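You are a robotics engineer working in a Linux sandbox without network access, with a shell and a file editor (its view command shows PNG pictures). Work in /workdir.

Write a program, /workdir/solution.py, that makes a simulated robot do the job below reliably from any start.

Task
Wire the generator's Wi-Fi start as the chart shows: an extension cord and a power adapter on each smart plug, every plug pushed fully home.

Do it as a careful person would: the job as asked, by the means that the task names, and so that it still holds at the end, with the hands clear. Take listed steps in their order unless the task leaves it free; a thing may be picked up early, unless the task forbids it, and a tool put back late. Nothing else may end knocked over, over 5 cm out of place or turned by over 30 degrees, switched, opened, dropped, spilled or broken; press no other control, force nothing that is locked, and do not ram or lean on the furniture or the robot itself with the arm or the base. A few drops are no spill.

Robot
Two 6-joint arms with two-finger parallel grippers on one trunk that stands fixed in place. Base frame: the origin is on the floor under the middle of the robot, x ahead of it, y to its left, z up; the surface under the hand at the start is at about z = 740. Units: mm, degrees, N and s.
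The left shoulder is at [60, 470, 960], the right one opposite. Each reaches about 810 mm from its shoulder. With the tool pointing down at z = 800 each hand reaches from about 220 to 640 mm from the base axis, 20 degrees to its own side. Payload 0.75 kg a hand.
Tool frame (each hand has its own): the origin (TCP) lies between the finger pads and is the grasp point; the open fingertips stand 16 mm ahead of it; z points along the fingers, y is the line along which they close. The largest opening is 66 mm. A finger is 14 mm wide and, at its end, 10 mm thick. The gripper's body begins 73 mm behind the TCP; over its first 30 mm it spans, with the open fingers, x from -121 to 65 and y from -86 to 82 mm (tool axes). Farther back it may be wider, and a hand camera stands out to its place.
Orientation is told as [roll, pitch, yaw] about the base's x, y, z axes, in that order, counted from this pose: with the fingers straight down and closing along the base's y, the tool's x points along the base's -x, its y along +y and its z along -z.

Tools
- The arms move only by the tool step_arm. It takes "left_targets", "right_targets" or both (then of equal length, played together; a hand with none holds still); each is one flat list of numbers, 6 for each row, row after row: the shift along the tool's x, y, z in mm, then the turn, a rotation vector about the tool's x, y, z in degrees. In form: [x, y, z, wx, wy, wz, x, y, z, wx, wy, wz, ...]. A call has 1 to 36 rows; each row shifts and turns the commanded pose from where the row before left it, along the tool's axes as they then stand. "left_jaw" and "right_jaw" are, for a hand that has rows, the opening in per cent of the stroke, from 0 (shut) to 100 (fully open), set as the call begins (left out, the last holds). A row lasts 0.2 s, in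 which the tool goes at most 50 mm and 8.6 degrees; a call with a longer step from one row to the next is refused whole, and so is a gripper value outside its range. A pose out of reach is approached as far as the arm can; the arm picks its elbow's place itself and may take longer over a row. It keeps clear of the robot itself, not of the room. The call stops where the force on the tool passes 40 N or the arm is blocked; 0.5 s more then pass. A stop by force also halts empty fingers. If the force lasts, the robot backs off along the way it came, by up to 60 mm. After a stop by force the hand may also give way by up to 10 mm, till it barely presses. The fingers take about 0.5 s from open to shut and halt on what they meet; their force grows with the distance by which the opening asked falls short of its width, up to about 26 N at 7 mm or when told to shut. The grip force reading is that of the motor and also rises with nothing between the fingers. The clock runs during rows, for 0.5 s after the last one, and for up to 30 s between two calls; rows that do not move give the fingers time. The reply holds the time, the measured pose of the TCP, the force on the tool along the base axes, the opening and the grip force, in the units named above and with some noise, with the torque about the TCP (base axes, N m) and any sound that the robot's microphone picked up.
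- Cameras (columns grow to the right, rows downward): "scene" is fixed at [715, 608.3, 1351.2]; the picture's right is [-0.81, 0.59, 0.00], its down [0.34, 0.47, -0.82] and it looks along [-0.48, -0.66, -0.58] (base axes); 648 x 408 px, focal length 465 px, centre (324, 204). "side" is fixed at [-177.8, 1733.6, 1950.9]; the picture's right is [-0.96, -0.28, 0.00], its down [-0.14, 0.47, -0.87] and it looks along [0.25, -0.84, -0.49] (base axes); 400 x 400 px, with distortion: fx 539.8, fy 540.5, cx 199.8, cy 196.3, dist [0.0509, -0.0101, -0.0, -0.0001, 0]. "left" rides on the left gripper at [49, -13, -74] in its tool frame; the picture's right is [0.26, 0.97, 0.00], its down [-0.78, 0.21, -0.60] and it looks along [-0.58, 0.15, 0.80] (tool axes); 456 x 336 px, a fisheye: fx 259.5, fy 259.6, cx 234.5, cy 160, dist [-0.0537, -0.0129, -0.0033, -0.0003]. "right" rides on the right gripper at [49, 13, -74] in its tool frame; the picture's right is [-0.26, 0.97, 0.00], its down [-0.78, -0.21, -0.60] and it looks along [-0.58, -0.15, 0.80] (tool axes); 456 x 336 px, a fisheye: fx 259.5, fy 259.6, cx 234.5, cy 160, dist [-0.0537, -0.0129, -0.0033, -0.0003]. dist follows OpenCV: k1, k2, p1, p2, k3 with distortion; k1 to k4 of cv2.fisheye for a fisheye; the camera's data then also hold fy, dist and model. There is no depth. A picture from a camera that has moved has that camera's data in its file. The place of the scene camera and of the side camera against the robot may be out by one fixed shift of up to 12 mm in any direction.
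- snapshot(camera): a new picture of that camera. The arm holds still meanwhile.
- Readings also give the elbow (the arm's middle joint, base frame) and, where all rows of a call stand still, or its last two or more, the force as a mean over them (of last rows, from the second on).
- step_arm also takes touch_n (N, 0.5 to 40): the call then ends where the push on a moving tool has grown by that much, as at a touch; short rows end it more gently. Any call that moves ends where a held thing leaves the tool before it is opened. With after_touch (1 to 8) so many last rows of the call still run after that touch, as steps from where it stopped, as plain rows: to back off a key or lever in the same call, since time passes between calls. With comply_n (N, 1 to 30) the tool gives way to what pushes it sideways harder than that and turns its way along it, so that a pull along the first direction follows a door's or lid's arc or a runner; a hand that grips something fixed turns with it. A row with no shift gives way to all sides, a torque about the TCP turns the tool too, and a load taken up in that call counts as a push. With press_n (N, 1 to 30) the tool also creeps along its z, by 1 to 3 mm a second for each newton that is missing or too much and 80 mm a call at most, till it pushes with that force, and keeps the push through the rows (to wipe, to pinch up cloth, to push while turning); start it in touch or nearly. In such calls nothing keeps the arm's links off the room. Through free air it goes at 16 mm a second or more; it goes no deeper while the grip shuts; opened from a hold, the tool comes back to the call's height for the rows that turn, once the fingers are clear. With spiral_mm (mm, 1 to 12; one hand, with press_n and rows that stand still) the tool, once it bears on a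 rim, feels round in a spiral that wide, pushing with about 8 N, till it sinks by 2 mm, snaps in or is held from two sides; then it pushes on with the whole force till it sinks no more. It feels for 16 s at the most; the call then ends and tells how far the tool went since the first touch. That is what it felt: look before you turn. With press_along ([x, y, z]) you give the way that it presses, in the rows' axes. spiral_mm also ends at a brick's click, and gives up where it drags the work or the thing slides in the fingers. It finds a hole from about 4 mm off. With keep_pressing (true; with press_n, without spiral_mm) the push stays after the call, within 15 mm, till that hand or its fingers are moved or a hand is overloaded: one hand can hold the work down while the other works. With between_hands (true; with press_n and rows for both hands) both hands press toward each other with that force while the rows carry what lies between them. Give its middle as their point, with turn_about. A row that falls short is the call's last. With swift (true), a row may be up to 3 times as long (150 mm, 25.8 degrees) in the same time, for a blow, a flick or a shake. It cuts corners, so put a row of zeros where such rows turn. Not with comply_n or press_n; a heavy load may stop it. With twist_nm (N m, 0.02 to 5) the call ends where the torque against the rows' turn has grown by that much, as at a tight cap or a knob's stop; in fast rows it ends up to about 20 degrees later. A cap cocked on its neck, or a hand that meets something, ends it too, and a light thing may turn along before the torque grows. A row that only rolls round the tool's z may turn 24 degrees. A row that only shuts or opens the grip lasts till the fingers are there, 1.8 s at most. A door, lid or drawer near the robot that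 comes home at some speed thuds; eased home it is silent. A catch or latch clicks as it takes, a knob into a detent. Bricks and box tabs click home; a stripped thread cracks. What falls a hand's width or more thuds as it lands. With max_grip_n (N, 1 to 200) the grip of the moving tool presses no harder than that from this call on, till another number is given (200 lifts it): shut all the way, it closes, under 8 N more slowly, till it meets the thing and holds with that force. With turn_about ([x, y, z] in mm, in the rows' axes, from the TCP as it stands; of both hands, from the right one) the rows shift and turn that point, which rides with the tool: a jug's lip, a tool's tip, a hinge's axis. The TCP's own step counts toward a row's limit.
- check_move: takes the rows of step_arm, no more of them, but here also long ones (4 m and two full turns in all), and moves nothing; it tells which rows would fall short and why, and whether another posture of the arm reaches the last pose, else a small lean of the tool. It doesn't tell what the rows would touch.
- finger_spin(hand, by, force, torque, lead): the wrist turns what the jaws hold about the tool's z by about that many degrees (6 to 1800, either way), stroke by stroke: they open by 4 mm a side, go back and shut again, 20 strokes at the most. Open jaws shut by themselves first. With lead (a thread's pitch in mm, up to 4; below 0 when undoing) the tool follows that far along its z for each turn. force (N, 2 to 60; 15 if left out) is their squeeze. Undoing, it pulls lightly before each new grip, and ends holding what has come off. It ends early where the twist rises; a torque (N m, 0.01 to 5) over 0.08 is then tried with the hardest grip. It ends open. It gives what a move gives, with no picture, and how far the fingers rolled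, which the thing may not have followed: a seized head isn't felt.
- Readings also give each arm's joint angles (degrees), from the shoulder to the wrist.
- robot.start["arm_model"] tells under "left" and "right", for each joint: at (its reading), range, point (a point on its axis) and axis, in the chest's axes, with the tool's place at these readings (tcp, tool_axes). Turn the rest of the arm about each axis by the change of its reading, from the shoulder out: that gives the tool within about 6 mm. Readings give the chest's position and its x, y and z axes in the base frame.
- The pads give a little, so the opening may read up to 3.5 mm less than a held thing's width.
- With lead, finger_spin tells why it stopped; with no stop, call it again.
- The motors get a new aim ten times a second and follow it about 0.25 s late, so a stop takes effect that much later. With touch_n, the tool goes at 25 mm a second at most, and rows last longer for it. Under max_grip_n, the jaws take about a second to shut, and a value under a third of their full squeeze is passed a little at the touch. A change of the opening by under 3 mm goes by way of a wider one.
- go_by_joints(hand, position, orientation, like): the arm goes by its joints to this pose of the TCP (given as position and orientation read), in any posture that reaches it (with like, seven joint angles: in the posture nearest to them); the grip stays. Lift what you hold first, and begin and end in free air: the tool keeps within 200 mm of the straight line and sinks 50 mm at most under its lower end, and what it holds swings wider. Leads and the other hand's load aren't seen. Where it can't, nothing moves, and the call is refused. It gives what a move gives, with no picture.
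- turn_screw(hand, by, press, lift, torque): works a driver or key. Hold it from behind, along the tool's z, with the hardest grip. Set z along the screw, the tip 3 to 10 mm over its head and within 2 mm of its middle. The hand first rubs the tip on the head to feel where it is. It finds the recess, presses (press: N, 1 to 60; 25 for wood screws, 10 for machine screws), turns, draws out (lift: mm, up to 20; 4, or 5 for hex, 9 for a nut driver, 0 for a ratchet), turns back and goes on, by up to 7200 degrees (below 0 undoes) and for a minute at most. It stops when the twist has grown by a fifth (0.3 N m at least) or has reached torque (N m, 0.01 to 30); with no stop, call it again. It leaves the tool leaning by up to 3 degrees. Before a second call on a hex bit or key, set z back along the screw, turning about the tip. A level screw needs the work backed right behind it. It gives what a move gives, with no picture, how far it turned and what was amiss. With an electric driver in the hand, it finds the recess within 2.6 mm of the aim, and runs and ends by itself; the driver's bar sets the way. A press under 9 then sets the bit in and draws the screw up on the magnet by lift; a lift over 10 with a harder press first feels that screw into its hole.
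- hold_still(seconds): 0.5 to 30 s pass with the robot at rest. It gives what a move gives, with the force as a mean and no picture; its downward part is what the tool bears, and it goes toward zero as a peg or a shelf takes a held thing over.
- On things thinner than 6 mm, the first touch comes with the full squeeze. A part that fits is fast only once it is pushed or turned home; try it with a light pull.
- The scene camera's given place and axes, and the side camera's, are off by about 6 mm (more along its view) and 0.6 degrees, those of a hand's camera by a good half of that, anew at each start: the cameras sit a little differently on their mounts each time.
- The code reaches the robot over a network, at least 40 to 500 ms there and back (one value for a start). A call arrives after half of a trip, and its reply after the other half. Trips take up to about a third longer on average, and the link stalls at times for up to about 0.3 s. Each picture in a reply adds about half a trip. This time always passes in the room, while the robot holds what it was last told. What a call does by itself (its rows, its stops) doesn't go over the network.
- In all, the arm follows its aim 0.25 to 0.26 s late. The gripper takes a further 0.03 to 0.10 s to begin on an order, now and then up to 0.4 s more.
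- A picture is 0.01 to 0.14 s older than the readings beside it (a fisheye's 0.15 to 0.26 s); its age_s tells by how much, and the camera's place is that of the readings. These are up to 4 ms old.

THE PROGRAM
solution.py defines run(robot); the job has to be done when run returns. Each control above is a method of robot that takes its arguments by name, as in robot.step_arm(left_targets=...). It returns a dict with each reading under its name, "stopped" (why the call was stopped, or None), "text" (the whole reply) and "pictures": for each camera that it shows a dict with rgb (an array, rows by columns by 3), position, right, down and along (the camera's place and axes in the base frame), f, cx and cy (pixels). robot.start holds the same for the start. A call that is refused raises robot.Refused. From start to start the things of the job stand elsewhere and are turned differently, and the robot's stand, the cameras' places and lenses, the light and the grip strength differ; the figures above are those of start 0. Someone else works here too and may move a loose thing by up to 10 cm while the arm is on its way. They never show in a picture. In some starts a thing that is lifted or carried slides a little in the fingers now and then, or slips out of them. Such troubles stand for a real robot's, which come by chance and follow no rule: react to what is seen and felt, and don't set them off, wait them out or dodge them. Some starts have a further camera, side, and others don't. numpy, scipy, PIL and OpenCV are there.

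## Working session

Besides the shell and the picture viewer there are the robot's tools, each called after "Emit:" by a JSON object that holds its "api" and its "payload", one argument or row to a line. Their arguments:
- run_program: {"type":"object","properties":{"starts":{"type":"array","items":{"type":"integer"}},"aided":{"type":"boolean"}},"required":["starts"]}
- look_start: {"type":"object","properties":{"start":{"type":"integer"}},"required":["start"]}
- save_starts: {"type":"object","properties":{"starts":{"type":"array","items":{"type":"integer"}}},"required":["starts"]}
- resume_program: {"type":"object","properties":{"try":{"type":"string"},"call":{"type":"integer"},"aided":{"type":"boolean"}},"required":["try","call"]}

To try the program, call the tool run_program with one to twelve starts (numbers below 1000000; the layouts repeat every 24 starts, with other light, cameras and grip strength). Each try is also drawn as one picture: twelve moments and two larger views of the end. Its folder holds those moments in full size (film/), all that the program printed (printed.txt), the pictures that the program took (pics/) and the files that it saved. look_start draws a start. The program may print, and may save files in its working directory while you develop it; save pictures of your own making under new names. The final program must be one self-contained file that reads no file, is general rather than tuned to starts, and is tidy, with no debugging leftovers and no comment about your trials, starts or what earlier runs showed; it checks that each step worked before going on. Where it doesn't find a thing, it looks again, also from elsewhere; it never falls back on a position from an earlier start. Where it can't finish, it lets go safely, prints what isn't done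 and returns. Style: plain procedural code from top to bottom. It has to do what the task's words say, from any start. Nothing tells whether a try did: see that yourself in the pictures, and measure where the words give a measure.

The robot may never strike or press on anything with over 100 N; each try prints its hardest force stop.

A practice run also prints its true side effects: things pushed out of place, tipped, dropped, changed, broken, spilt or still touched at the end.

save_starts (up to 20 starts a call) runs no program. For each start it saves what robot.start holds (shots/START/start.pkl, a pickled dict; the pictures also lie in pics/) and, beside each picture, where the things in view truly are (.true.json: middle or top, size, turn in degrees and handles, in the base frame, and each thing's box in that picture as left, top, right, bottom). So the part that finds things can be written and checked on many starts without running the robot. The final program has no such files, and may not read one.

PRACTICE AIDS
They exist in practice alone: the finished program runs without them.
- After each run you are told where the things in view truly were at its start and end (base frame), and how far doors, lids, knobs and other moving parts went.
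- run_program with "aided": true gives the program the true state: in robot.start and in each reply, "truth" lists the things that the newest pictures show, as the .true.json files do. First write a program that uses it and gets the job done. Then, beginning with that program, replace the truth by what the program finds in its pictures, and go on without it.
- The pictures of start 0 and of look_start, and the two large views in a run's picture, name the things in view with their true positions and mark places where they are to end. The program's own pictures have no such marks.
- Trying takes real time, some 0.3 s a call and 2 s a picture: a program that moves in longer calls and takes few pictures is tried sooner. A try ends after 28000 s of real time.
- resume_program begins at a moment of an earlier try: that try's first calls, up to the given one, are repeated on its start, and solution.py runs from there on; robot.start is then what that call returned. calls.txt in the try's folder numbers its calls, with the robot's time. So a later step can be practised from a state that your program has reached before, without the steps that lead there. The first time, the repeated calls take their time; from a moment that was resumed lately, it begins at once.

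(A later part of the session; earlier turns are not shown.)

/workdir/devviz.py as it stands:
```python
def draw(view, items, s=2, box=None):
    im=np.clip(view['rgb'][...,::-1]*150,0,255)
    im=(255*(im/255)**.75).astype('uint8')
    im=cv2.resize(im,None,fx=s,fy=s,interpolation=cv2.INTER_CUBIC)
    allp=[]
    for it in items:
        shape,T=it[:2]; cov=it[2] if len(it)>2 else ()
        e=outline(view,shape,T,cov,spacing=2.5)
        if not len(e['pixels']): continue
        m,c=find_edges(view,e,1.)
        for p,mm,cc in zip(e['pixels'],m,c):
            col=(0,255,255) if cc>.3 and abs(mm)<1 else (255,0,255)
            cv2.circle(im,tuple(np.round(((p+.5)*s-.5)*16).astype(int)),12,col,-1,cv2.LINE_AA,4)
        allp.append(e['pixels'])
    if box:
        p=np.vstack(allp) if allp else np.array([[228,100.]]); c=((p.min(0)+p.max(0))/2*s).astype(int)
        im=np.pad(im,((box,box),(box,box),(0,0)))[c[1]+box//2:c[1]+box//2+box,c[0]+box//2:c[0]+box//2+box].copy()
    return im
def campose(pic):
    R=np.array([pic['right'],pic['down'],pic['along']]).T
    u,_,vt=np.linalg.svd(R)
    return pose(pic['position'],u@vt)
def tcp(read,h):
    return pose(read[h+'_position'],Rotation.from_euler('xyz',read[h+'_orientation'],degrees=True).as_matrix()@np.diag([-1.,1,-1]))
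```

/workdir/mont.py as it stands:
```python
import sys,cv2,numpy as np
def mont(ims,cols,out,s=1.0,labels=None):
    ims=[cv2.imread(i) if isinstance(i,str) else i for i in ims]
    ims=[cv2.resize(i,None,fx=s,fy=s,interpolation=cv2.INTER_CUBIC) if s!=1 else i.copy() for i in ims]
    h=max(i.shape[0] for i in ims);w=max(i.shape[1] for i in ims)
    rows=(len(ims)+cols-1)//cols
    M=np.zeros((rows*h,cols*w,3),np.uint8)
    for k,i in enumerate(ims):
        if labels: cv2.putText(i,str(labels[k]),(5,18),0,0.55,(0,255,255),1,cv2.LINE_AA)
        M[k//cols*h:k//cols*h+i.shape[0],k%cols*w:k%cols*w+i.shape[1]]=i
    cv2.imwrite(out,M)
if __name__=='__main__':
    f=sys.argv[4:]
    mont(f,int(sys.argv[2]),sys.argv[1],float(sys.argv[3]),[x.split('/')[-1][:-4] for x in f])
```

```bash
cd /workdir && cat src/d_detect.py src/f_room.py
```

```text
# ---------------------------------------------------------------- finding shapes on the bench

BENCH = 740.
CELL = 3.
GRID = np.stack(np.meshgrid(np.arange(150, 801, CELL), np.arange(-600, 541, CELL), indexing='ij'), -1)


def materials(view):
    """For each material, where the picture shows it."""
    if 'materials' not in view:
        r, g, b = cv2.split(np.log(cv2.GaussianBlur(view['rgb'], (0, 0), .6) + .05))
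        warm, sunny, light = r - g, g - b, (r + g + b) / 3
        greenish = (sunny - warm > .22) & (warm < -.08) & (sunny > .02)
        plain = (abs(warm) < .16) & (abs(sunny) < .2) & (warm + sunny > -.24)
        view['materials'] = {
            'orange': (warm > .1) & (sunny > .25), 'red': (warm > .22) & (sunny < .25),
            'green': greenish & (g > -.1), 'white': plain & (light > .15),
            'moss': (sunny - warm > .13) & (warm < -.07) & (sunny > .02) & (g < .35),
            'black': (light < -.75) & ~greenish | plain & (light < .25),
            'card': (abs(warm - .03) < .1) & (abs(sunny - .12) < .17) & (light > -.15),
            'bench': (warm + sunny < -.24) & (sunny < -.05) & (light > -.75)}
    return view['materials']


def plan_view(view, material, height):
    """A map of the plane at this height: 1 where it shows the material, -1 where not, 0 where it is out of sight."""
    if height not in view['maps']:
        seen = carry(inverse(view['camera']), np.dstack([GRID, np.full(GRID.shape[:2], BENCH + height)]))
        pixels = project(view, seen)
        view['maps'][height] = pixels, (sample(view['masked'], pixels) == 0) & (seen[..., 2] > 30)
    pixels, shown = view['maps'][height]
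    return np.int8(shown) * (2 * np.int8(sample(np.uint8(materials(view)[material]), pixels)) - 1)


def tally(view, shape, yaws):
    """How well the shape's spots agree with the picture, from -1 to 1, for each yaw and cell of the grid."""
    pad = int(max(length(point) for point, _, _ in shape['spots']) / CELL) + 2
    planes = {key: np.pad(plan_view(view, key[0], key[1] + shape['rest']), pad)
              for key in {(material, point[2]) for point, material, _ in shape['spots']}}
    scores = np.zeros((len(yaws), *GRID.shape[:2]), np.int8)
    for score, yaw in zip(scores, yaws):
        R = turn((0, 0, yaw))
        for point, material, sign in shape['spots']:
            i, j = np.round((R @ point)[:2] / CELL).astype(int) + pad
            score += sign * planes[material, point[2]][i:i + score.shape[0], j:j + score.shape[1]]
    return scores / np.float32(len(shape['spots']))


def candidates(view, shape, count):
    """Poses in which the shape may lie, by its colours."""
    yaws = np.arange(0, 360, 10)
    scores = tally(view, shape, yaws)
    for _ in range(count):
        k, i, j = np.unravel_index(np.argmax(scores), scores.shape)
        if scores[k, i, j] < .4:
            return
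        yield pose((*GRID[i, j], BENCH + shape['rest']), (0, 0, yaws[k]))
        scores[np.arange(k - 4, k + 5) % len(yaws), max(i - 7, 0):i + 8, max(j - 7, 0):j + 8] = 0


def colour_share(view, shape, T, sign=1):
    """The share of the shape's visible spots of this sign that agree with the picture."""
    chosen = [spot for spot in shape['spots'] if spot[2] == sign and spot[1] != 'bench']
    pixels = project(view, carry(T, np.reshape([point for point, _, _ in chosen], (-1, 3))))
    cols, rows = np.clip(np.round(pixels).astype(int), 0, np.subtract(view['masked'].shape[::-1], 1)).T
    agree = [materials(view)[material][row, col] == (sign > 0)
             for (_, material, _), row, col in zip(chosen, rows, cols) if not view['masked'][row, col]]
    return np.mean(agree) if agree else float(sign < 0)


def refine(view, shape, guess, radius, spread, turns=((0, 0, 0),), covering=()):
    """The best fit of a shape near a guess in the base frame, searched within a radius in pixels."""
    start = inverse(view['camera']) @ guess
    covering = view['covering'] + list(covering)
    poses = [start @ pose(rotation=vector) for vector in turns]
    if radius:
        poses = search(view, shape, poses, radius, covering, keep=2)
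    fits = [fit(view, shape, T, spread, covering) for T in poses]
    best = max(fits, key=lambda found: found['match'], default={'T': start, 'match': 0., 'share': 0.})
    return {**best, 'view': view}


def seen_pose(found):
    return found['view']['camera'] @ found['T']


def grounded(shape, found):
    """A sighting's pose, slid along the line of sight toward the bench by as much as its distance may be wrong."""
    T = seen_pose(found)
    sight = middle(shape, T) - found['view']['camera'][:3, 3]
    height = middle(shape, T)[2] - BENCH - shape['rest']
    return pose(sight * np.clip(height / max(-sight[2], 1), -.04, .025)) @ T


def middle(shape, T):
    return carry(T, shape['solids'][0][0].mean(0) * (1, 1, 0))


def prong_match(found):
    """From -1 to 1: whether a pair of prongs shows in front of a cord's end."""
    covering = found['view']['covering'] + covers(SHAPES['green socket'], found['T'])
    match, share = edge_equations(found['view'], {'solids': BLADES, 'marks': []}, found['T'], covering, 1.)[2:]
    return np.clip((match - .3) * 4, -1, 1) * share


def mated(found):
    """Whether a cord's end has a smart plug on it."""
    T = seen_pose(found)
    front = inverse(found['view']['camera']) @ level(T) @ pose(rotation=(0, 0, 180))
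    return any(colour_share(found['view'], SHAPES[colour + ' smart plug'], front) > .7 for colour in ('green', 'red'))


def detect(view, shape, round_shape, expected):
    """Fits of the shape where it is expected or its colours suggest it. A round shape may lie on its side or askew."""
    turns = [(roll, 0, yaw) for yaw in (-8, 0, 8) for roll in ((0, 90) if round_shape else (0,))]
    spread = (12, 12, 12, 10, 6, 12) if round_shape else (12, 12, 12, 3, 3, 12)
    about_face = pose(middle(shape, np.eye(4)) * (2, 2, 0), (0, 0, 180))
    results = []
    for guess in [*expected, *candidates(view, shape, 5)]:
        found = refine(view, shape, guess, 8, spread, turns)
        if found['match'] > .45 and not round_shape:
            found = max(found, refine(view, shape, seen_pose(found) @ about_face, 0, spread), key=lambda f: f['match'])
        if found['match'] > .5 and found['share'] > .55 and colour_share(view, shape, found['T']) > .55:
            sight = seen_pose(found)[:3, 3] - view['camera'][:3, 3]
            steep = min(1, -sight[2] / length(sight) + .2)
            apart = min(1, colour_share(view, shape, found['T'], -1) + .25)
            results.append({**found, 'quality': found['match'] * found['share'] ** .5 * steep * apart})
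    return results


# ---------------------------------------------------------------- what is where, and keeping clear of it

PLACES = {}  # each thing's pose
SEATS = {}  # for what is plugged in: its host, and its pose in the host's axes
LOOSE = set()  # what is in its socket, but perhaps not home
RELEASES = {}  # for a plug in a box: the tool's pose and its grasp as it let go
CORDS = {}  # for each colour, the cells of the grid where its cord was last seen
EDGES = {}  # of the bench
SNAGS = []  # where a fingertip came down on something unseen
FUMBLES = []  # holds that failed to move a thing
TRIED = []  # ways in which things were rearranged
LAID = []  # places to which a thing was moved, or where it could not be taken
CORD_GRID = np.dstack([GRID, np.full(GRID.shape[:2], BENCH + 3.5)])
PLATFORM = (-200, -600, BENCH), (185, 600, 840)
FIXTURES = {'outlet': 'left', 'relay': 'right'}  # the boxes, and the hand that serves each
TABS = (-22, -86, -40), (4, 86, -32)  # by which a box is screwed down
TRAIL = (-170, -3, -8), (-50, 3, -2)  # where a cord runs behind its end
BEND = 280  # how far behind its ends a cord bends back
TOW = (.8, .2, 0, 0, 0, .8)  # the share of one end's shift and turn that a stiff cord passes on to its other end
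LEAD_REACH, CORD_REACH = 500, 380  # how far an adapter's lead and an extension cord reach without strain


def kind_of(name):
    return name if name in SHAPES else name.split()[-1]


def family(name):
    """'cord', 'smart plug', 'adapter', 'barrel' or the name of a fixture."""
    kind = kind_of(name)
    return 'smart plug' if 'smart' in kind else 'cord' if ' ' in kind else kind


def members(name):
    """A thing and what is plugged into it, each with its pose in the thing's axes."""
    return [(name, np.eye(4))] + [(other, T) for other, (host, T) in SEATS.items() if host == name]


def cord_ends(name):
    return [(other, T) for other, T in members(name) if family(other) == 'cord']


def twin(end):
    """The other end of a cord."""
    return end.replace('plug', 'socket') if 'plug' in end else end.replace('socket', 'plug')


def loose_twins(name):
    return [twin(end) for end, _ in cord_ends(name) if twin(end) not in SEATS]


def towed(other, name, T):
    """Where another thing gets to when this one is moved to T."""
    if other not in loose_twins(name):
        return PLACES[other]
    was, now = level(PLACES[twin(other)]), level(T @ dict(cord_ends(name))[twin(other)])
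    return was @ step(offset(inverse(was) @ now) * TOW) @ inverse(was) @ PLACES[other]


def note_place(name, T):
    for other, inside in members(name):
        PLACES[other] = T @ inside


def tethered(name, T):
    """Whether a thing can lie at T without straining a lead or cord that is plugged in at its other end."""
    ties = [(inside, other.replace(near, far), reach)
            for near, far, reach in (('adapter', 'barrel', LEAD_REACH), ('socket', 'plug', CORD_REACH))
            for other, inside in members(name) if near in other]
    return all(length(carry(T @ inside, (-47, 0, 0)) - PLACES[end][:3, 3]) < reach
               for inside, end, reach in ties if end in SEATS)


def overhang(name, T):
    """How far the bend of a thing's cord sticks out over the bench's edge when the thing lies at T."""
    bends = [carry(T @ inside, (-BEND, 0, 0)) for _, inside in cord_ends(name)]
    return max([0] + [max(EDGES['near'] - x, y - EDGES['left']) for x, y, _ in bends])


def backing(name, T):
    """How far a move to T takes a cord's end backward. The stiff cord would drag its other end along."""
    return sum(max(-carry(inverse(PLACES[end]), (T @ inside)[:3, 3])[0], 0) for end, inside in cord_ends(name))


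def crosses(name, T):
    """Whether a move to T takes a cord's end onto or across the strand that leads to its other end."""
    for end, inside in cord_ends(name):
        bend = (carry(PLACES[end], (-BEND, 0, 0)) + carry(PLACES[twin(end)], (-BEND, 0, 0))) / 2
        strand = PLACES[twin(end)][:3, 3] - bend
        was, now = (np.cross(strand, U[:3, 3] - bend)[2] / length(strand) for U in (PLACES[end], T @ inside))
        if end.replace('socket', 'plug') not in SEATS and now * np.sign(was) < min(abs(was), 40) - 8:
            return True
    return False


def shape_of(name):
    """A thing's shape with what is plugged into it."""
    shape = SHAPES[kind_of(name)]
    if len(members(name)) == 1:
        return shape
    solids = [(carry(T, solid), mix) for other, T in members(name)
              for solid, mix in SHAPES[kind_of(other)]['solids'] if len(solid) > 4 or other == name]
    hosts = members(name) if family(name) == 'smart plug' else members(name)[:1]
    return {**shape, 'solids': solids,
            'spots': [(tuple(carry(T, point).round(1)), material, sign) for other, T in hosts
                      for point, material, sign in SHAPES[kind_of(other)]['spots'] if sign > 0 and material != 'bench']}


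def brick(low, high, count=(2, 2, 2)):
    return np.stack(np.meshgrid(*map(np.linspace, low, high, count)), -1).reshape(-1, 3)


@cache
def bounds(kind):
    """The corners of a simple solid around a kind of thing."""
    solids = [solid for solid, mix in SHAPES[kind]['solids'] if mix]
    return brick(np.vstack(solids).min(0), np.vstack(solids).max(0)) if solids else SHAPES[kind]['solids'][0][0]


def walls(points):
    """Twelve planes that bound a solid with up to eight corners."""
    return np.resize(ConvexHull(points).equations, (12, 4))


HAND_BLOCKS = [(np.eye(4), (-26, -86, -104), (26, 86, -73), (4, 14, 3)),
               (np.eye(4), (-33, -33, -235), (33, 33, -104), (3, 3, 7)),
               (pose((-88, 0, -114), (0, 27, 0)), (-30, -31, -29), (30, 31, 29), (7, 7, 6)),
               (pose((54, 0, -79)), (-24, -25, -12), (14, 25, 12), (4, 5, 3))]


def finger_points(opening):
    return np.array([(x * (7 + (16 - z) / 3), side * (opening / 2 + y * (10 - min(z, 0) * .42)), z)
                     for z in range(16, -62, -6) for x in np.linspace(-1, 1, 7) for y in (0, .5, 1) for side in (-1, 1)
                     if y == 1 or abs(x) == 1])


@cache
def hand_points(opening):
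    """Points all over the hand and between its fingertips, in the tool's axes."""
    between = brick((-5, -opening / 2, 4), (5, opening / 2, 10), (2, 7, 2))
    return np.vstack([finger_points(opening), between] + [carry(T, brick(*block)) for T, *block in HAND_BLOCKS])


def load_points(name):
    """Points all over a thing and what is plugged into it, in its own axes."""
    return np.vstack([carry(T, brick(bounds(kind_of(other))[0], bounds(kind_of(other))[-1], (5, 4, 3)))
                      for other, T in members(name)])


def laden_points(hand):
    """Points all over a hand and what it holds, in the tool's axes."""
    arm = ARMS[hand]
    points = hand_points(round(opening_now(hand)))
    return np.vstack([points, carry(arm['grasp'], load_points(arm['holds']))]) if arm['holds'] else points


def cord_points(skipped):
    """Points on the cords as last seen and on the leads of loose adapters, but not right behind a skipped end."""
    result = SNAGS + [carry(T, (x, 0, -10)) for name, T in PLACES.items() for x in range(-140, -49, 3)
                      if family(name) == 'adapter' and name not in SEATS and name not in skipped]
    for colour, cells in CORDS.items():
        points = CORD_GRID[cells]
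        for end in {colour + ' plug', colour + ' socket'} & set(skipped):
            x, y, _ = carry(inverse(level(PLACES[end])), points).T
            points = points[(abs(y) > 7) | (x > 0) | (x < TRAIL[0][0])]
        result.extend(points)
    return np.reshape(result, (-1, 3))


def obstacles(without=(), hands=(), shrink=0):
    """The things that lie about, except the named ones, and the given hands, as bounding planes; the cords as points.
    Loose things may be shrunk, to let the fingers nudge them aside."""
    skipped = [other for name in [*without, *(arm['holds'] for arm in ARMS.values())] if name
               for other, _ in members(name)]
    room = [walls(carry(T, bounds(kind_of(name)))) + (0, 0, 0, shrink * (' ' in name and name not in SEATS))
            for name, T in PLACES.items() if name not in skipped]
    room += [walls(brick(*PLATFORM))] + [walls(carry(PLACES[box], brick(*TABS))) for box in FIXTURES if box in PLACES]
    for hand in hands:
        fingers_and_load = laden_points(hand)[laden_points(hand)[:, 2] > -65]
        blocks = [carry(T, brick(low, high)) for T, low, high, _ in HAND_BLOCKS]
        room += [walls(carry(tool_now(hand), points))
                 for points in blocks + [brick(fingers_and_load.min(0), fingers_and_load.max(0))]]
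    return np.array(room), KDTree(cord_points(skipped) - (0, 0, shrink / 2))


def outside(points, solids):
    """The least distance from the points to solids given by their planes; below zero inside one."""
    return (solids.reshape(-1, 4) @ np.c_[points, np.ones(len(points))].T).reshape(len(solids), 12, -1).max(1).min()


def clearance(points, room):
    solids, cords = room
    to_cords = cords.query(points[points[:, 2] < BENCH + 35], distance_upper_bound=32)[0]
    return to_cords.min(initial=outside(points, solids))


def ease(hand, poses, points, room, floor=3):
    """How freely a hand takes all these poses: 1 with room to spare, below 0 not at all."""
    joints = [solve(hand, T) for T in poses]
    result = min(1, min(map(slack, joints)) / 12, 3 - np.ptp(joints, axis=0).max() / 20)
    floor = np.where(points[:, 2] < -65, max(floor, 2), floor)
    for T in poses:
        if result > 0:
            placed = carry(T, points)
            result = min(result, (clearance(placed, room) - 2) / 10, ((placed[:, 2] - floor).min() - BENCH) * 10)
    return result


def travel(hand, goal, pace=35, **options):
    """Goes to a tool pose up, over and down, as low as keeps clear of everything."""
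    room, points, start = obstacles(hands=[OTHER[hand]]), laden_points(hand), tool_now(hand)
    routes = []
    for rise in (0, 30, 60, 100, 150):
        top = min(start[2, 3], goal[2, 3]) + rise
        first, last = (raised(T, max(0, top - T[2, 3])) for T in (start, goal))
        over = [solve(hand, first), solve(hand, last)]
        path = divide(hand, over, 20)
        gaps = [min(clearance(placed, room), placed[:, 2].min() - BENCH)
                for placed in (carry(forward(hand, q), points) for q in path)]
        if rise == 0 or min(map(slack, over)) > -8:
            routes.append((min(min(gaps), 22) - rise / 25,
                           line(hand, start, first)[:int(top - start[2, 3] > 1) * 99] + over[1:]
                           + line(hand, last, goal)[:int(top - goal[2, 3] > 1) * 99]))
    follow(hand, max(routes, key=lambda route: route[0])[1], pace, **options)
```

```bash
cd /workdir && cat src/i_insert.py; cat vp.sh; cat s16.py
```

```text
# ---------------------------------------------------------------- plugging in
# A seat is the held thing's pose in its host's axes once it is home. The host is a box, or is held by the other hand.
# The link is the host's pose as the cameras measured it, in the axes of the hand that holds it or else of the base.

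def holders(host):
    return [hand for hand in SIDE if ARMS[hand]['holds'] == host]


def anchor(host):
    return next((tool_now(hand) for hand in holders(host)), np.eye(4))


def prong_length(hand):
    return max(solid[:, 0].max() for solid, _ in SHAPES[kind_of(ARMS[hand]['holds'])]['solids'])


def prong_tips(hand, home):
    """How deep the prongs are in, and how far off the middle."""
    return carry(inverse(home) @ held_pose(hand), (prong_length(hand), 0, 0))


def backed_off(hand, home, gap):
    """The tool's pose with the held thing this far short of home."""
    return home @ pose((-gap, 0, 0)) @ inverse(ARMS[hand]['grasp'])


def measure(hand, host, link, unsure=False):
    """Looks at the held thing and its host together; renews the grasps and returns the link."""
    hands = [hand] + holders(host)
    views = [look(looker) for looker in hands]
    shapes = [held_shape(hand, host), shape_of(host)]
    if host in FIXTURES:
        bare = max(carry(inverse(link), held_pose(hand)[:3, 3])[2], .5)
        shapes[0]['solids'] = [(np.minimum(solid, (bare, 99, 99)), mix) for solid, mix in shapes[0]['solids']]
    priors = ([inverse(held_pose(hand)) @ anchor(host) @ link]
              + [inverse(ARMS[looker]['mount']) @ ARMS[looker]['grasp'] for looker in hands])
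    shifts = [(0, 0, 0), *(4 * np.eye(3)), *(-4 * np.eye(3))]
    starts = [pose(shift) @ priors[0] for shift in (shifts if unsure else shifts[:1])]
    if unsure and host in FIXTURES:
        found = refine(views[0], shapes[1], link, 28, (4, 4, 4, 2, 2, 2), covering=covers(shapes[0], priors[1]))
        starts = [inverse(priors[1]) @ found['T']]
    slips = [firmness((1, 1, 1, 2, 2, 2))] * 2
    if host in FIXTURES:
        slips = [firmness((.3, .3, .3, .3, 2, .3), inverse(ARMS[hand]['grasp']) @ PIVOT)]
    stiffness = block_diag(firmness((4, 3, 3, 1.5, 1.5, 1.5)), *slips)
    poses, matches = max((fit_pair(views, shapes, [start] + priors[1:], priors, stiffness) for start in starts),
                         key=lambda result: sum(result[1][1::2]))
    for looker, T in zip(hands, poses[1:]):
        ARMS[looker]['grasp'] = ARMS[looker]['mount'] @ T
    link = inverse(anchor(host)) @ held_pose(hand) @ poses[0]
    astray = any(length(link[:3, 3] - ARMS[holder]['grasp'][:3, 3]) > 10 for holder in holders(host))
    if astray or min(matches[::2]) < .3 or max(matches[1::2]) < .35:
        raise Trouble(f'the {ARMS[hand]["holds"]} is not seen at the {host}')
    return link


def bearing(hand, joints, change, home, force):
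    """The aim at which the joints, turning on by a change, push along the prongs with a force."""
    return aim_for(hand, joints, np.clip(change / .03, -1, 1)) + give(hand, home[:3, 3], force * home[:3, 0])


def line_up(hand, host, seat, link):
    """Brings the prongs just before their holes; over a box a little beyond, since they skid back as they touch."""
    aside = np.array((0, 1.1 * (host in FIXTURES)))
    for attempt in range(8):
        home = anchor(host) @ link @ seat @ pose((0, *aside))
        run_up(hand, backed_off(hand, home, prong_length(hand) + (1.8 if attempt else 3.5)), home[:3, 0], attempt)
        link = measure(hand, host, link)
        home = anchor(host) @ link @ seat
        if length(prong_tips(hand, home)[1:] - aside) < 1 and length(angles(inverse(home) @ held_pose(hand))) < 3:
            break
    return link


def slide(hand, home, spot):
    """Slides the prongs over the face under a light push, past a spot and back to it, and there pushes harder."""
    toward = spot - prong_tips(hand, home)[1:]
    shifts = [(1, *(toward + 2.7 * toward / length(toward))), (1, *toward), (2, *toward)]
    path = [joints_now(hand)]
    for shift in shifts:
        path.append(solve_near(hand, pose(home[:3, :3] @ shift) @ tool_now(hand), path[-1]))
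    drive({hand: [bearing(hand, q, q - before, home, force)
                  for before, q, force in zip(path, path[1:], (4, 4, 10)) for _ in range(2)]}, pace=3)


def enter(hand, host, seat, link):
    """Slips the prongs into their holes with little force, feeling to and fro if they miss.
    Returns the link if they are in."""
    link = line_up(hand, host, seat, link)
    home = anchor(host) @ link @ seat
    aims = onward(hand, pose(home[:3, 0] * (2 - prong_tips(hand, home)[0])) @ tool_now(hand))
    drive({hand: aims + [aims[-1] + give(hand, home[:3, 3], 5 * home[:3, 0])]}, pace=1.5)
    for spot in ((0, .6), (.3, .8), (.3, 3.5), (.3, -2), (1.3, 3), (-1, -1.5), (-1.3, 2), (1.3, -1), None):
        link = measure(hand, host, link)
        home = anchor(host) @ link @ seat
        if prong_tips(hand, home)[0] > 2.3:
            return link
        if spot:
            slide(hand, home, spot)
    return None


def push(hand, host, seat, link, most):
    """Pushes along the prongs, harder step by step, until they snap home."""
    braced = {holder: joints_now(holder) for holder in holders(host)}
    for force in (6, *range(12, most + 1, 3)):
        home = anchor(host) @ link @ seat
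        gap = prong_length(hand) - prong_tips(hand, home)[0]
        if 'snap' in HEARD or gap < -4 or max(length(force_now(either)) for either in SIDE) > 33:
            break
        q, beyond = (solve(hand, backed_off(hand, home, gap - way)) for way in (1, 2))
        aims = {holder: [bearing(holder, joints, 0, home, -force)] for holder, joints in braced.items()}
        drive({**aims, hand: [bearing(hand, q, beyond - q, home, force)]}, pace=2.5)


def push_home(hand, host, seat, link):
    """Pushes until the held thing is heard or seen to be home, easing off and lining it up anew in between.
    Tells whether it is in at all."""
    name = ARMS[hand]['holds']
    LOOSE.add(name)
    gaps = []
    for most in (30, 42, 48, 48):
        attempt_to(push, hand, host, seat, link, most)
        attempt_to(relax, [hand] + holders(host))
        if 'snap' not in HEARD:
            with suppress(Trouble):
                link = measure(hand, host, link)
                gaps.append(prong_length(hand) - prong_tips(hand, anchor(host) @ link @ seat)[0])
        if 'snap' in HEARD or len(gaps) > 2 and max(gaps[-2:]) < 1.3:
            LOOSE.discard(name)
            break
        if gaps and gaps[-1] > prong_length(hand) - 3:
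            return False
    return True


def insert(hand, host, seat):
    """From just before its host, puts the held thing in. If it does not go in, draws it back and begins anew."""
    for _ in range(3):
        for holder in [hand] + holders(host):
            check_grasp(holder, host)
        link = next((ARMS[holder]['grasp'] for holder in holders(host)), PLACES[host])
        near = backed_off(hand, anchor(host) @ link @ seat, prong_length(hand) + 9)
        go_straight(hand, near)
        if length(tool_now(hand)[:3, 3] - near[:3, 3]) > 22:
            raise Trouble(f'something is in the way at the {host}')
        HEARD.discard('snap')
        with suppress(Trouble):
            link = enter(hand, host, seat, measure(hand, host, link, True))
            if link is not None and push_home(hand, host, seat, link):
                return
        go_straight(hand, pose(-22 * held_pose(hand)[:3, 0]) @ tool_now(hand), pace=6)
    raise Trouble(f'the {ARMS[hand]["holds"]} does not enter the {host}')


def box_seat(hand, box, label):
    """Of the ways in which the held thing fits a box's socket, the one that the hand takes most freely."""
    room, points = obstacles(), hand_points(round(opening_now(hand)) + 12)
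    rolls = range(0, 360, 15 if box == 'relay' else 180)
    seats = [pose((0, SOCKET_GAP * (1 if label == 'STOP' else -1), 0), turn((0, 0, roll)) @ turn((0, 90, 0)))
             for roll in rolls]

    def freedom(seat):
        poses = [backed_off(hand, PLACES[box] @ seat, gap) for gap in (9, 45)]
        return ease(hand, poses, points, room) + min(slack(solve(hand, T)) for T in poses) / 100

    seat = max(seats, key=freedom)
    if freedom(seat) < 0:
        raise Trouble(f'the hand cannot reach {label} on the {box}')
    return seat


def leave_in_box(hand, box, seat):
    arm = ARMS[hand]
    SEATS[arm['holds']] = box, seat
    RELEASES[arm['holds']] = tool_now(hand), {key: arm[key] for key in ('holds', 'grasp', 'hold')}
    note_place(box, PLACES[box])
    let_go(hand)


def uncover(hand, name):
    """A cord that is in the outlet may have dragged its smart plug up to this plug or across its cord.
    Lays that smart plug farther back."""
    for smart in [host for socket, (host, _) in SEATS.items()
                  if 'socket' in socket and twin(socket) in SEATS]:
        find(hand, smart)
        find(hand, name)
        x, y, _ = PLACES[name][:3, 3]
        if PLACES[smart][0, 3] < x + 65 and y < PLACES['outlet'][1, 3]:
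            fetch(SIDE, smart, lambda T: T[0, 3] > min(x + 90, 520) and abs(heading(T) - 90) < 35, 8, hand)


def plug_into_box(name, box, label):
    hand = FIXTURES[box]
    park(OTHER[hand])
    if name in CORD_PLUGS and not attempt_to(uncover, hand, name):
        recover()
    pick(hand, name)
    seat = box_seat(hand, box, label)
    travel(hand, backed_off(hand, PLACES[box] @ seat, 40), pace=25)
    insert(hand, box, seat)
    leave_in_box(hand, box, seat)


def check_plug(name):
    """Takes hold of a plug in a box again, and pushes it home if it has come up. If it is gone, so is its seat."""
    (box, seat), (T, holding) = SEATS[name], RELEASES[name]
    hand = FIXTURES[box]
    park(OTHER[hand])
    travel(hand, T @ pose((0, 0, -45)), **jaw(hand, holding['hold'].width + 16))
    go_straight(hand, T, pace=8)
    grip(hand, 0)
    del SEATS[name]
    if opening_now(hand) < holding['hold'].width * .6:
        raise Trouble(f'the {name} has come out of the {box}')
    ARMS[hand].update(holding)
    HEARD.discard('snap')
    link, depth = held_pose(hand) @ inverse(seat), 0
    with suppress(Trouble):
        check_grasp(hand, box)
        link = measure(hand, box, PLACES[box], True)
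        depth = prong_tips(hand, link @ seat)[0]
    if name in LOOSE or depth < prong_length(hand) - 1:
        push_home(hand, box, seat, link)
    if name in LOOSE:
        raise Trouble(f'the {name} does not go home')
    leave_in_box(hand, box, seat)


def meeting(host, seat):
    """The seat, or its upside down twin, and the tools' poses for joining what the hands hold.
    They meet low and close to where the host lay, so that a cord keeps its shape."""
    def tools(place, roll, seat):
        T = place @ pose(rotation=(roll, 0, 0))
        return {'left': T @ inverse(ARMS['left']['grasp'] @ seat), 'right': T @ inverse(ARMS['right']['grasp'])}

    roll, seat = min(product(range(0, 360, 45), (seat, seat @ pose(rotation=(180, 0, 0)))),
                     key=lambda choice: max(T[2, 2] for T in tools(np.eye(4), *choice).values()))
    room, points = obstacles(), {hand: laden_points(hand) for hand in SIDE}
    near = PLACES[host] @ seat @ pose((-35, 0, 0))
    shifts = range(-180, 181, 30)
    places = sorted(product(shifts, shifts, (0, 20, 40, 70, 100), range(54, 127, 12)),
                    key=lambda place: length((place[0], place[1], 2 * place[2], 2.5 * (place[3] - heading(near)))))
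    for least in (.7, .1):
        for x, y, z, yaw in places:
            poses = tools(pose((near[0, 3] + x, near[1, 3] + y, BENCH + 50 + z), (0, 0, yaw)), roll, seat)
            away = pose(turn((0, 0, yaw)) @ (-40, 0, 0)) @ poses['right']
            if (tethered(ARMS['right']['holds'], poses['right'] @ ARMS['right']['grasp'])
                    and all(twist(hand, T) < CORDED_TWIST for hand, T in poses.items())
                    and ease('right', [poses['right'], away], points['right'], room, 10) > least
                    and ease('left', [poses['left']], points['left'], room, 10) > least):
                return seat, poses['left'], away
    raise Trouble('the hands have no room to meet')


def stand_by(other):
    """Lifts the right hand just clear of where the left has to go. Farther back it would run over its lead."""
    x, y, _ = tool_now('right')[:3, 3]
    edge = carry(other, hand_points(STROKE))[:, 1].min()
    travel('right', leaning((np.clip(x, 330, 500), min(y, edge - 90), BENCH + 80), 90, 35), pace=25)


def join(host, facing, name, seat):
    """Plugs a thing, with the right hand, into a host in the left, and lays both down by the smart plug."""
    park('right')
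    grasp = within_reach('left', host, facing)
    park('left')
    pick('right', name)
    stand_by(grasp_pose(host, PLACES[host], grasp))
    pick('left', host, facing)
    seat, left, right = meeting(host, seat)
    travel('left', left, pace=25)
    relax(['left'])
    travel('right', right, pace=25)
    insert('right', host, seat)
    if family(host) == 'smart plug':
        keeper, SEATS[name] = 'left', (host, seat)
    else:
        keeper, SEATS[host] = 'right', (name, inverse(seat))
    let_go(OTHER[keeper])
    if keeper == 'right':
        PLACES[twin(host)] = towed(twin(host), name, held_pose(keeper))
        glance('left', twin(host), PLACES[twin(host)][:3, 3], distance=230)
    park(OTHER[keeper])
    note_place(ARMS[keeper]['holds'], held_pose(keeper))
    lay_down(keeper)
#!/bin/bash
cd /workdir; (python3 s16.py 'range(0,24,2)' 0 > /tmp/o0 2>&1 &  python3 s16.py 'range(1,24,2)' 1 > /tmp/o1 2>&1; wait); sort -n /tmp/o0 /tmp/o1 | sed 's/fetch /f/g; s/ by / /g'; echo fetches $(cat /tmp/o0 /tmp/o1 | grep -o fetch | wc -l) old $(cat /tmp/p0 /tmp/p1 | grep -o fetch | wc -l)
exec(open('off.py').read())
L=layouts(); fake(0)
TOOL={}; row=[]
PARK={h:leaning((330, 330 * SIDE[h], 930), -90 * SIDE[h], 35) for h in SIDE}
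def tool_now(h): return TOOL[h]
def opening_now(h): return ARMS[h]['hold'].width if ARMS[h]['holds'] else 66
def travel(h,T,*a,**k): TOOL[h]=T
def find(*a):
    for c in ('green','orange'):
        M=np.zeros(GRID.shape[:2],np.uint8); P=[]
        if any(c in e for a in ARMS.values() if a['holds'] for e,_ in cord_ends(a['holds'])): continue
        for e,w in ((c+' plug',1),(c+' socket',-1)):
            if PLACES[e][2,3]<770: P+=list(carry(PLACES[e],[(-62,0,0),(-170,0,0),(-250,0,0)][::w]))
        cv2.polylines(M,[np.int32((np.array(P)[:,1::-1]-GRID[0,0,::-1])/3*16)],False,1,2,8,4); CORDS[c]=M>0
RNG=np.random.default_rng(0); NOISE=float(__import__('os').environ.get('NOISE',0))
def glance(*a,**k): pass
def relax(*a): pass
def check_grasp(*a): pass
def insert(hand,host,seat): TOOL[hand]=backed_off(hand,anchor(host)@next((ARMS[h]['grasp'] for h in holders(host)),PLACES[host])@seat,0)
def take(h,n,g,working):
    TOOL[h]=grasp_pose(n,PLACES[n],g); ARMS[h].update(holds=n,grasp=inverse(grasp_pose(n,PLACES[n],g._replace(swing=0)))@PLACES[n],hold=g._replace(swing=0))
    for e,_ in cord_ends(n): CORDS.pop(e.split()[0],None)
    if not working: row.append('fetch %s %s %s#%s'%(h[0],n,'' if g.point[0] in (-14,-12,-18,-18.5) else g.point[0],TRIED[-1][1] if TRIED else ''))
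    elif grasp_ease(h,n,PLACES[n],g,obstacles([n]))<=0: row.append('nudge '+n)
def put_down(h,T):
    n=ARMS[h]['holds']; d=length(T[:2,3]-PLACES[n][:2,3])
    if d>50 or family(n)=='cord': row.append('(%s by %d)'%(n,d) if family(n)!='cord' else '(%s/%d>%s/%d)'%(PLACES[n][:2,3].round().astype(int),heading(PLACES[n]),T[:2,3].round().astype(int),heading(settled(n,T,ARMS[h]['hold']))))
    if family(n)=='cord': T=settled(n,T,ARMS[h]['hold'])@pose((-40,0,0),(0,0,RNG.normal(0,NOISE)))@pose((40,0,0))
    PLACES.update({e:towed(e,n,T)@pose((RNG.normal(0,NOISE),RNG.normal(0,NOISE),0),(0,0,RNG.normal(0,NOISE/2))) for e in loose_twins(n)})
    note_place(n,T); ARMS[h]['holds']=None
def let_go(h): ARMS[h]['holds']=None
_m=meeting
def meeting(host,seat):
    r=_m(host,seat); T=r[1]@ARMS['left']['grasp']; d=T[:3,3]-PLACES[host][:3,3]
    if 'socket' in host and (length(d[:2])>70 or d[2]>65): row.append('meet %s %s'%(host,d.round()))
    return r
ims=[]; SHOTS=[]
_re=rearrange
def rearrange(h,n,f):
    if n in CORD_PLUGS: SHOTS.append((s,n,topview(PLACES,.42,[(cord_points([]),(200,0,0))])))
    return _re(h,n,f)
for s in eval(sys.argv[1]):
    t0=time.time()
    PLACES.clear(); SEATS.clear(); PLACES.update(L[s][0]); PLACES.setdefault('outlet',pose((0,522,.7))@PLACES['relay']); row.clear(); TOOL.update(PARK)
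    for a in ARMS.values(): a['holds']=None
    a=topview(PLACES,.3); EDGES.update(near=PLACES['outlet'][0,3]-345,left=PLACES['outlet'][1,3]+338); find()
    jobs = {f'{label} barrel': (plug_into_box, f'{label} barrel', 'relay', label) for label in ('START', 'STOP')}
    chains = [('START', 'green', 'green smart plug'), ('STOP', 'orange', 'red smart plug')]
    for label, colour, smart in chains:
        jobs[f'{label} adapter'] = (join, smart, 180, f'{label} adapter', pose((-37.1, 0, 0)))
        jobs[f'{colour} socket'] = (join, f'{colour} socket', 0, smart, pose(rotation=(0, 0, 180)))
    for label, colour, _ in chains[::-1]:
        jobs[f'{colour} plug'] = (plug_into_box, f'{colour} plug', 'outlet', label)
    for n,(j,*r) in jobs.items():
        LAID.clear(); TRIED.clear()
        try: j(*r)
        except Trouble as t:
            row.append('**%s**'%t)
            for x in ARMS.values(): x['holds']=None
        TOOL.update(PARK)
    print(s,'%.0fs'%(time.time()-t0),'; '.join(row).replace(' smart plug','S').replace('orange','or'),flush=True)
    ims.append(np.vstack([a,topview(PLACES,.3)]))
if SHOTS: mont([x[2] for x in SHOTS],4,'/workdir/v/b%s.png'%sys.argv[2],1,['%d %s'%x[:2] for x in SHOTS])
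pickle.dump(ims,open('/tmp/ims%s.pkl'%sys.argv[2],'wb'))
```

```bash
cd /workdir && cat show.py off.py; ls runs | tail -12; ls runs/042* -d; ls runs/042_start154 | head; cat hook.py | head -60
```

```text
import sys,pickle,glob,cv2,numpy as np
from mont import mont
# show.py RUN calls|tags [scale] [cols] [crop x0 y0 x1 y1]
d=glob.glob('/workdir/runs/'+sys.argv[1])[0]; L=pickle.load(open(d+'/log.pkl','rb'))['log']
sel=eval(sys.argv[2]); s=float(sys.argv[3]) if len(sys.argv)>3 else 1.
box=eval(sys.argv[4]) if len(sys.argv)>4 else (0,0,456,336); dots=len(sys.argv)<6
ims=[];lab=[]
F={h:sorted(glob.glob(f'{d}/pics/*_{h}.png'),key=lambda f:int(f.split('/')[-1].split('_')[0]))[L[0]['tag']!='begin' and glob.glob(f'{d}/pics/000_{h}.png')!=[]:] for h in ('left','right')}
for l in L:
    f=[F[l['hand']].pop(0)] if F[l['hand']] else []
    if l['call'] in sel or l['tag'] in sel:
        if not f: continue
        im=(255*(cv2.imread(f[0])/255)**.8).astype('uint8'); im=cv2.resize(im,None,fx=s,fy=s,interpolation=cv2.INTER_CUBIC)
        for P,good in l['dots']*dots:
            for p,g in zip(P,good): cv2.circle(im,tuple(np.round(((p+.5)*s-.5)*16).astype(int)),10 if s<2 else 14,(0,255,255) if g else (255,0,255),-1,cv2.LINE_AA,4)
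        x0,y0,x1,y1=[int(v*s) for v in box]; ims.append(im[y0:y1,x0:x1].copy()); lab.append(f"{l['call']} {l['hand'][0]} {l['tag']}")
mont(ims,min(len(ims),int(1850/ims[0].shape[1])),'/workdir/v/a.png',1,lab)
import pickle,json,glob,time,sys,types
exec(''.join(open(f).read() for f in sorted(glob.glob(__import__('os').environ.get('SRC','/workdir/src')+'/*.py'))))
exec(open('/workdir/devviz.py').read())
from mont import mont
np.set_printoptions(precision=2, suppress=True, linewidth=170)
NAME={'short orange cord socket':'orange socket','short orange cord plug':'orange plug','short green cord socket':'green socket','short green cord plug':'green plug','power adapter':'adapter','barrel plug':'barrel','green taped smart plug':'green smart plug','red taped smart plug':'red smart plug'}
def truth_pose(t):
    n=t['name']; c=np.array(t['centre'],float)
    if 'smart' in n: return pose(c,(0,0,t['yaw']-90))@pose((10.9,-5.1,0))
    d=10.5 if 'barrel' in n else 15.8 if 'adapter' in n else 25.8 if 'socket' in n else 18.2
    return pose(c,(0,0,t['yaw']+90))@pose((d,0,0))
def truths(s):
    TR={}
    for k in (s%24,s%24+24):
        for f in glob.glob(f'/workdir/shots/{k}/pics/*.true.json') if k==s or s>39 else []:
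            for t in json.load(open(f))['things']: TR[t['name'],tuple(t['centre'])]=t
    return list(TR.values())
def fake(s):
    return begin(types.SimpleNamespace(start=pickle.load(open(f'/workdir/shots/{s}/start.pkl','rb'))))
def errors(s):
    out={}
    for n,W in PLACES.items():
        C=[truth_pose(t) for t in truths(s) if NAME.get(t['name'])==kind_of(n)]
        if C: T=min(C,key=lambda T:length(T[:3,3]-W[:3,3])); out[n]=np.r_[W[:3,3]-T[:3,3],wrap(heading(W)-heading(T))].round(1)
    return out
def layouts(): return {**pickle.load(open('/workdir/lay0.pkl','rb')),**pickle.load(open('/workdir/lay1.pkl','rb'))}
def topview(P,sc=.42,extra=()):
    im=np.full((int(620*sc),int(1050*sc),3),235,np.uint8); px=lambda p:np.int32(np.c_[(500-p[:,1])*sc,(800-p[:,0])*sc])
    for n,T in P.items():
        col=(0,140,255) if 'orange' in n else (0,0,255) if 'red' in n else (0,140,0) if 'green' in n else (0,0,0) if ' ' in n else (150,150,150)
        for sol,m in SHAPES[kind_of(n)]['solids']: cv2.fillConvexPoly(im,cv2.convexHull(px(carry(T,sol))),col)
    for pts,col in extra:
        for p in px(pts): cv2.circle(im,tuple(p),1,col,-1)
    cv2.rectangle(im,(0,0),im.shape[1::-1],(0,0,0)); return im
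def runlog(run):
    d=glob.glob('/workdir/runs/'+run)[0]; L=pickle.load(open(d+'/log.pkl','rb'))['log']
    F={h:sorted(glob.glob(f'{d}/pics/*_{h}.png'),key=lambda f:int(f.split('/')[-1].split('_')[0]))[L[0]['tag']!='begin' and glob.glob(f'{d}/pics/000_{h}.png')!=[]:] for h in SIDE}
    for l in L: l['file']=F[l['hand']].pop(0) if F[l['hand']] else None
    return L
def picture(l):
    p=json.load(open(l['file'][:-3]+'json')); p['rgb']=cv2.imread(l['file'])[...,::-1]; return p
def revisit(l,arms=True):
    ROBOT['reply']=l['reply']
    if arms:
        ARMS.update(pickle.loads(pickle.dumps(l['arms']))); PLACES.clear(); PLACES.update(l['places']); SEATS.clear(); SEATS.update(l['seats'])
        for a in ARMS.values(): a['hold']=a['hold'] and Grasp(*a['hold'])
    return look(l['hand'],picture(l))
041_start140
041_start141
041_start143
042_start144
042_start146
042_start151
042_start154
042_start155
042_start160
042_start164
042_start165
042_start167
runs/042_start144
runs/042_start146
runs/042_start151
runs/042_start154
runs/042_start155
runs/042_start160
runs/042_start164
runs/042_start165
runs/042_start167
calls.txt
film
film.png
log.pkl
pics
printed.txt
solution.py
trace.txt


# ================= development hook
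import pickle, time, sys, traceback
np.set_printoptions(precision=1, suppress=True, linewidth=200)
DEV = {'call': 0, 'depth': 0, 'log': [], 'quiet': 0, 'out': open('trace.txt', 'w', buffering=1), 't0': time.time(), 'states': {}}
def note(*a): print('%4d %5.0f' % (DEV['call'], ROBOT['reply']['time'] if ROBOT else 0), ' ' * DEV['depth'], *a, file=DEV['out'])
class Spy:
    def __init__(s, r): s.r, s.start, s.Refused = r, r.start, r.Refused
    def snapshot(s, **k):
        r = s.r.snapshot(**k); DEV['call'] += 1; DEV['truth'] = r.get('truth'); return r
    def step_arm(s, **k):
        if DEV['call'] > 820: raise RuntimeError('development cutoff')
        r = s.r.step_arm(**k); DEV['call'] += 1
        extra = [l for l in r['text'].split('\n') if not l.startswith(('time', 'left_', 'right_', 'chest', 'left joints', 'right joints', 'truth', 'stops so far'))]
        if extra: note('TEXT', extra)
        if DEV.get('loud'):
            ROBOT['reply'] = r
            note('   ', *[f"{h[0]} p{tool_now(h)[:3,3]} F{np.array(r[h+'_force'])} o{r[h+'_opening']}" for h in SIDE if h + '_targets' in k])
        return r
def brief(v):
    if isinstance(v, (dict, list)): return ''
    if isinstance(v, Grasp): return 'G(%s f%d s%d t%d)' % (v.point, v.facing, v.swing, v.tilt)
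    if isinstance(v, np.ndarray) and v.shape == (4, 4): return '%s/%.0f' % (v[:3, 3].round(), heading(v))
    return str(v) if isinstance(v, (str, int, bool, float, np.ndarray)) else '.'
def traced(name, loud=False, after=None):
    f = globals()[name]
    def g(*a, **k):
        note(name, *map(brief, a)); DEV['depth'] += 1; was = DEV.get('loud'); DEV['loud'] = loud or was
        try:
            r = f(*a, **k)
            if after: after(r, *a)
            return r
        except Trouble as t:
            if not hasattr(t, 'told'): note('TROUBLE', t); t.told = True
            raise
        finally: DEV['depth'] -= 1; DEV['loud'] = was
    globals()[name] = g
def plain_arms(): return pickle.loads(pickle.dumps({h: {**a, 'hold': tuple(a.get('hold') or ())} for h, a in ARMS.items()}))
def overlay(view, shape, T, cov):
    e = outline(view, shape, T, cov, spacing=2.5)
    if len(e['pixels']):
        m, c = find_edges(view, e, 1.); view['entry']['dots'].append((np.float32(e['pixels']), (c > .3) & (abs(m) < 1)))
_look, _refine, _fit_pair, _detect = look, refine, fit_pair, detect
def look(hand, picture=None):
    view = _look(hand, picture); f = sys._getframe(1)
    tag = f.f_back.f_code.co_name if f.f_code.co_name[0] == '<' else f.f_code.co_name
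    view['entry'] = {'call': DEV['call'], 'hand': hand, 'tag': tag, 'dots': [], 'joints': view['joints'], 'camera': view['camera'], 'truth': DEV.get('truth'),
                     'arms': plain_arms(), 'reply': {k: v for k, v in ROBOT['reply'].items() if k not in ('pictures', 'truth', 'arm_model')}, 'cords': {c: np.packbits(m) for c, m in CORDS.items()}, 'places': dict(PLACES), 'seats': dict(SEATS)}
    DEV['log'].append(view['entry']); return view
def detect(view, shape, *r):
    DEV['quiet'] += 1; R = _detect(view, shape, *r); DEV['quiet'] -= 1
    for f in R: overlay(view, shape, f['T'], view['covering'])
    return R
def refine(view, shape, guess, *a, **k):
    f = _refine(view, shape, guess, *a, **k)
    if not DEV['quiet']:
        if view['entry']['tag'] != 'measure': overlay(view, shape, f['T'], view['covering'])
        note('fit m%.2f sh%.2f' % (f['match'], f['share']), 'd', offset(inverse(guess) @ seen_pose(f)))
    return f
```

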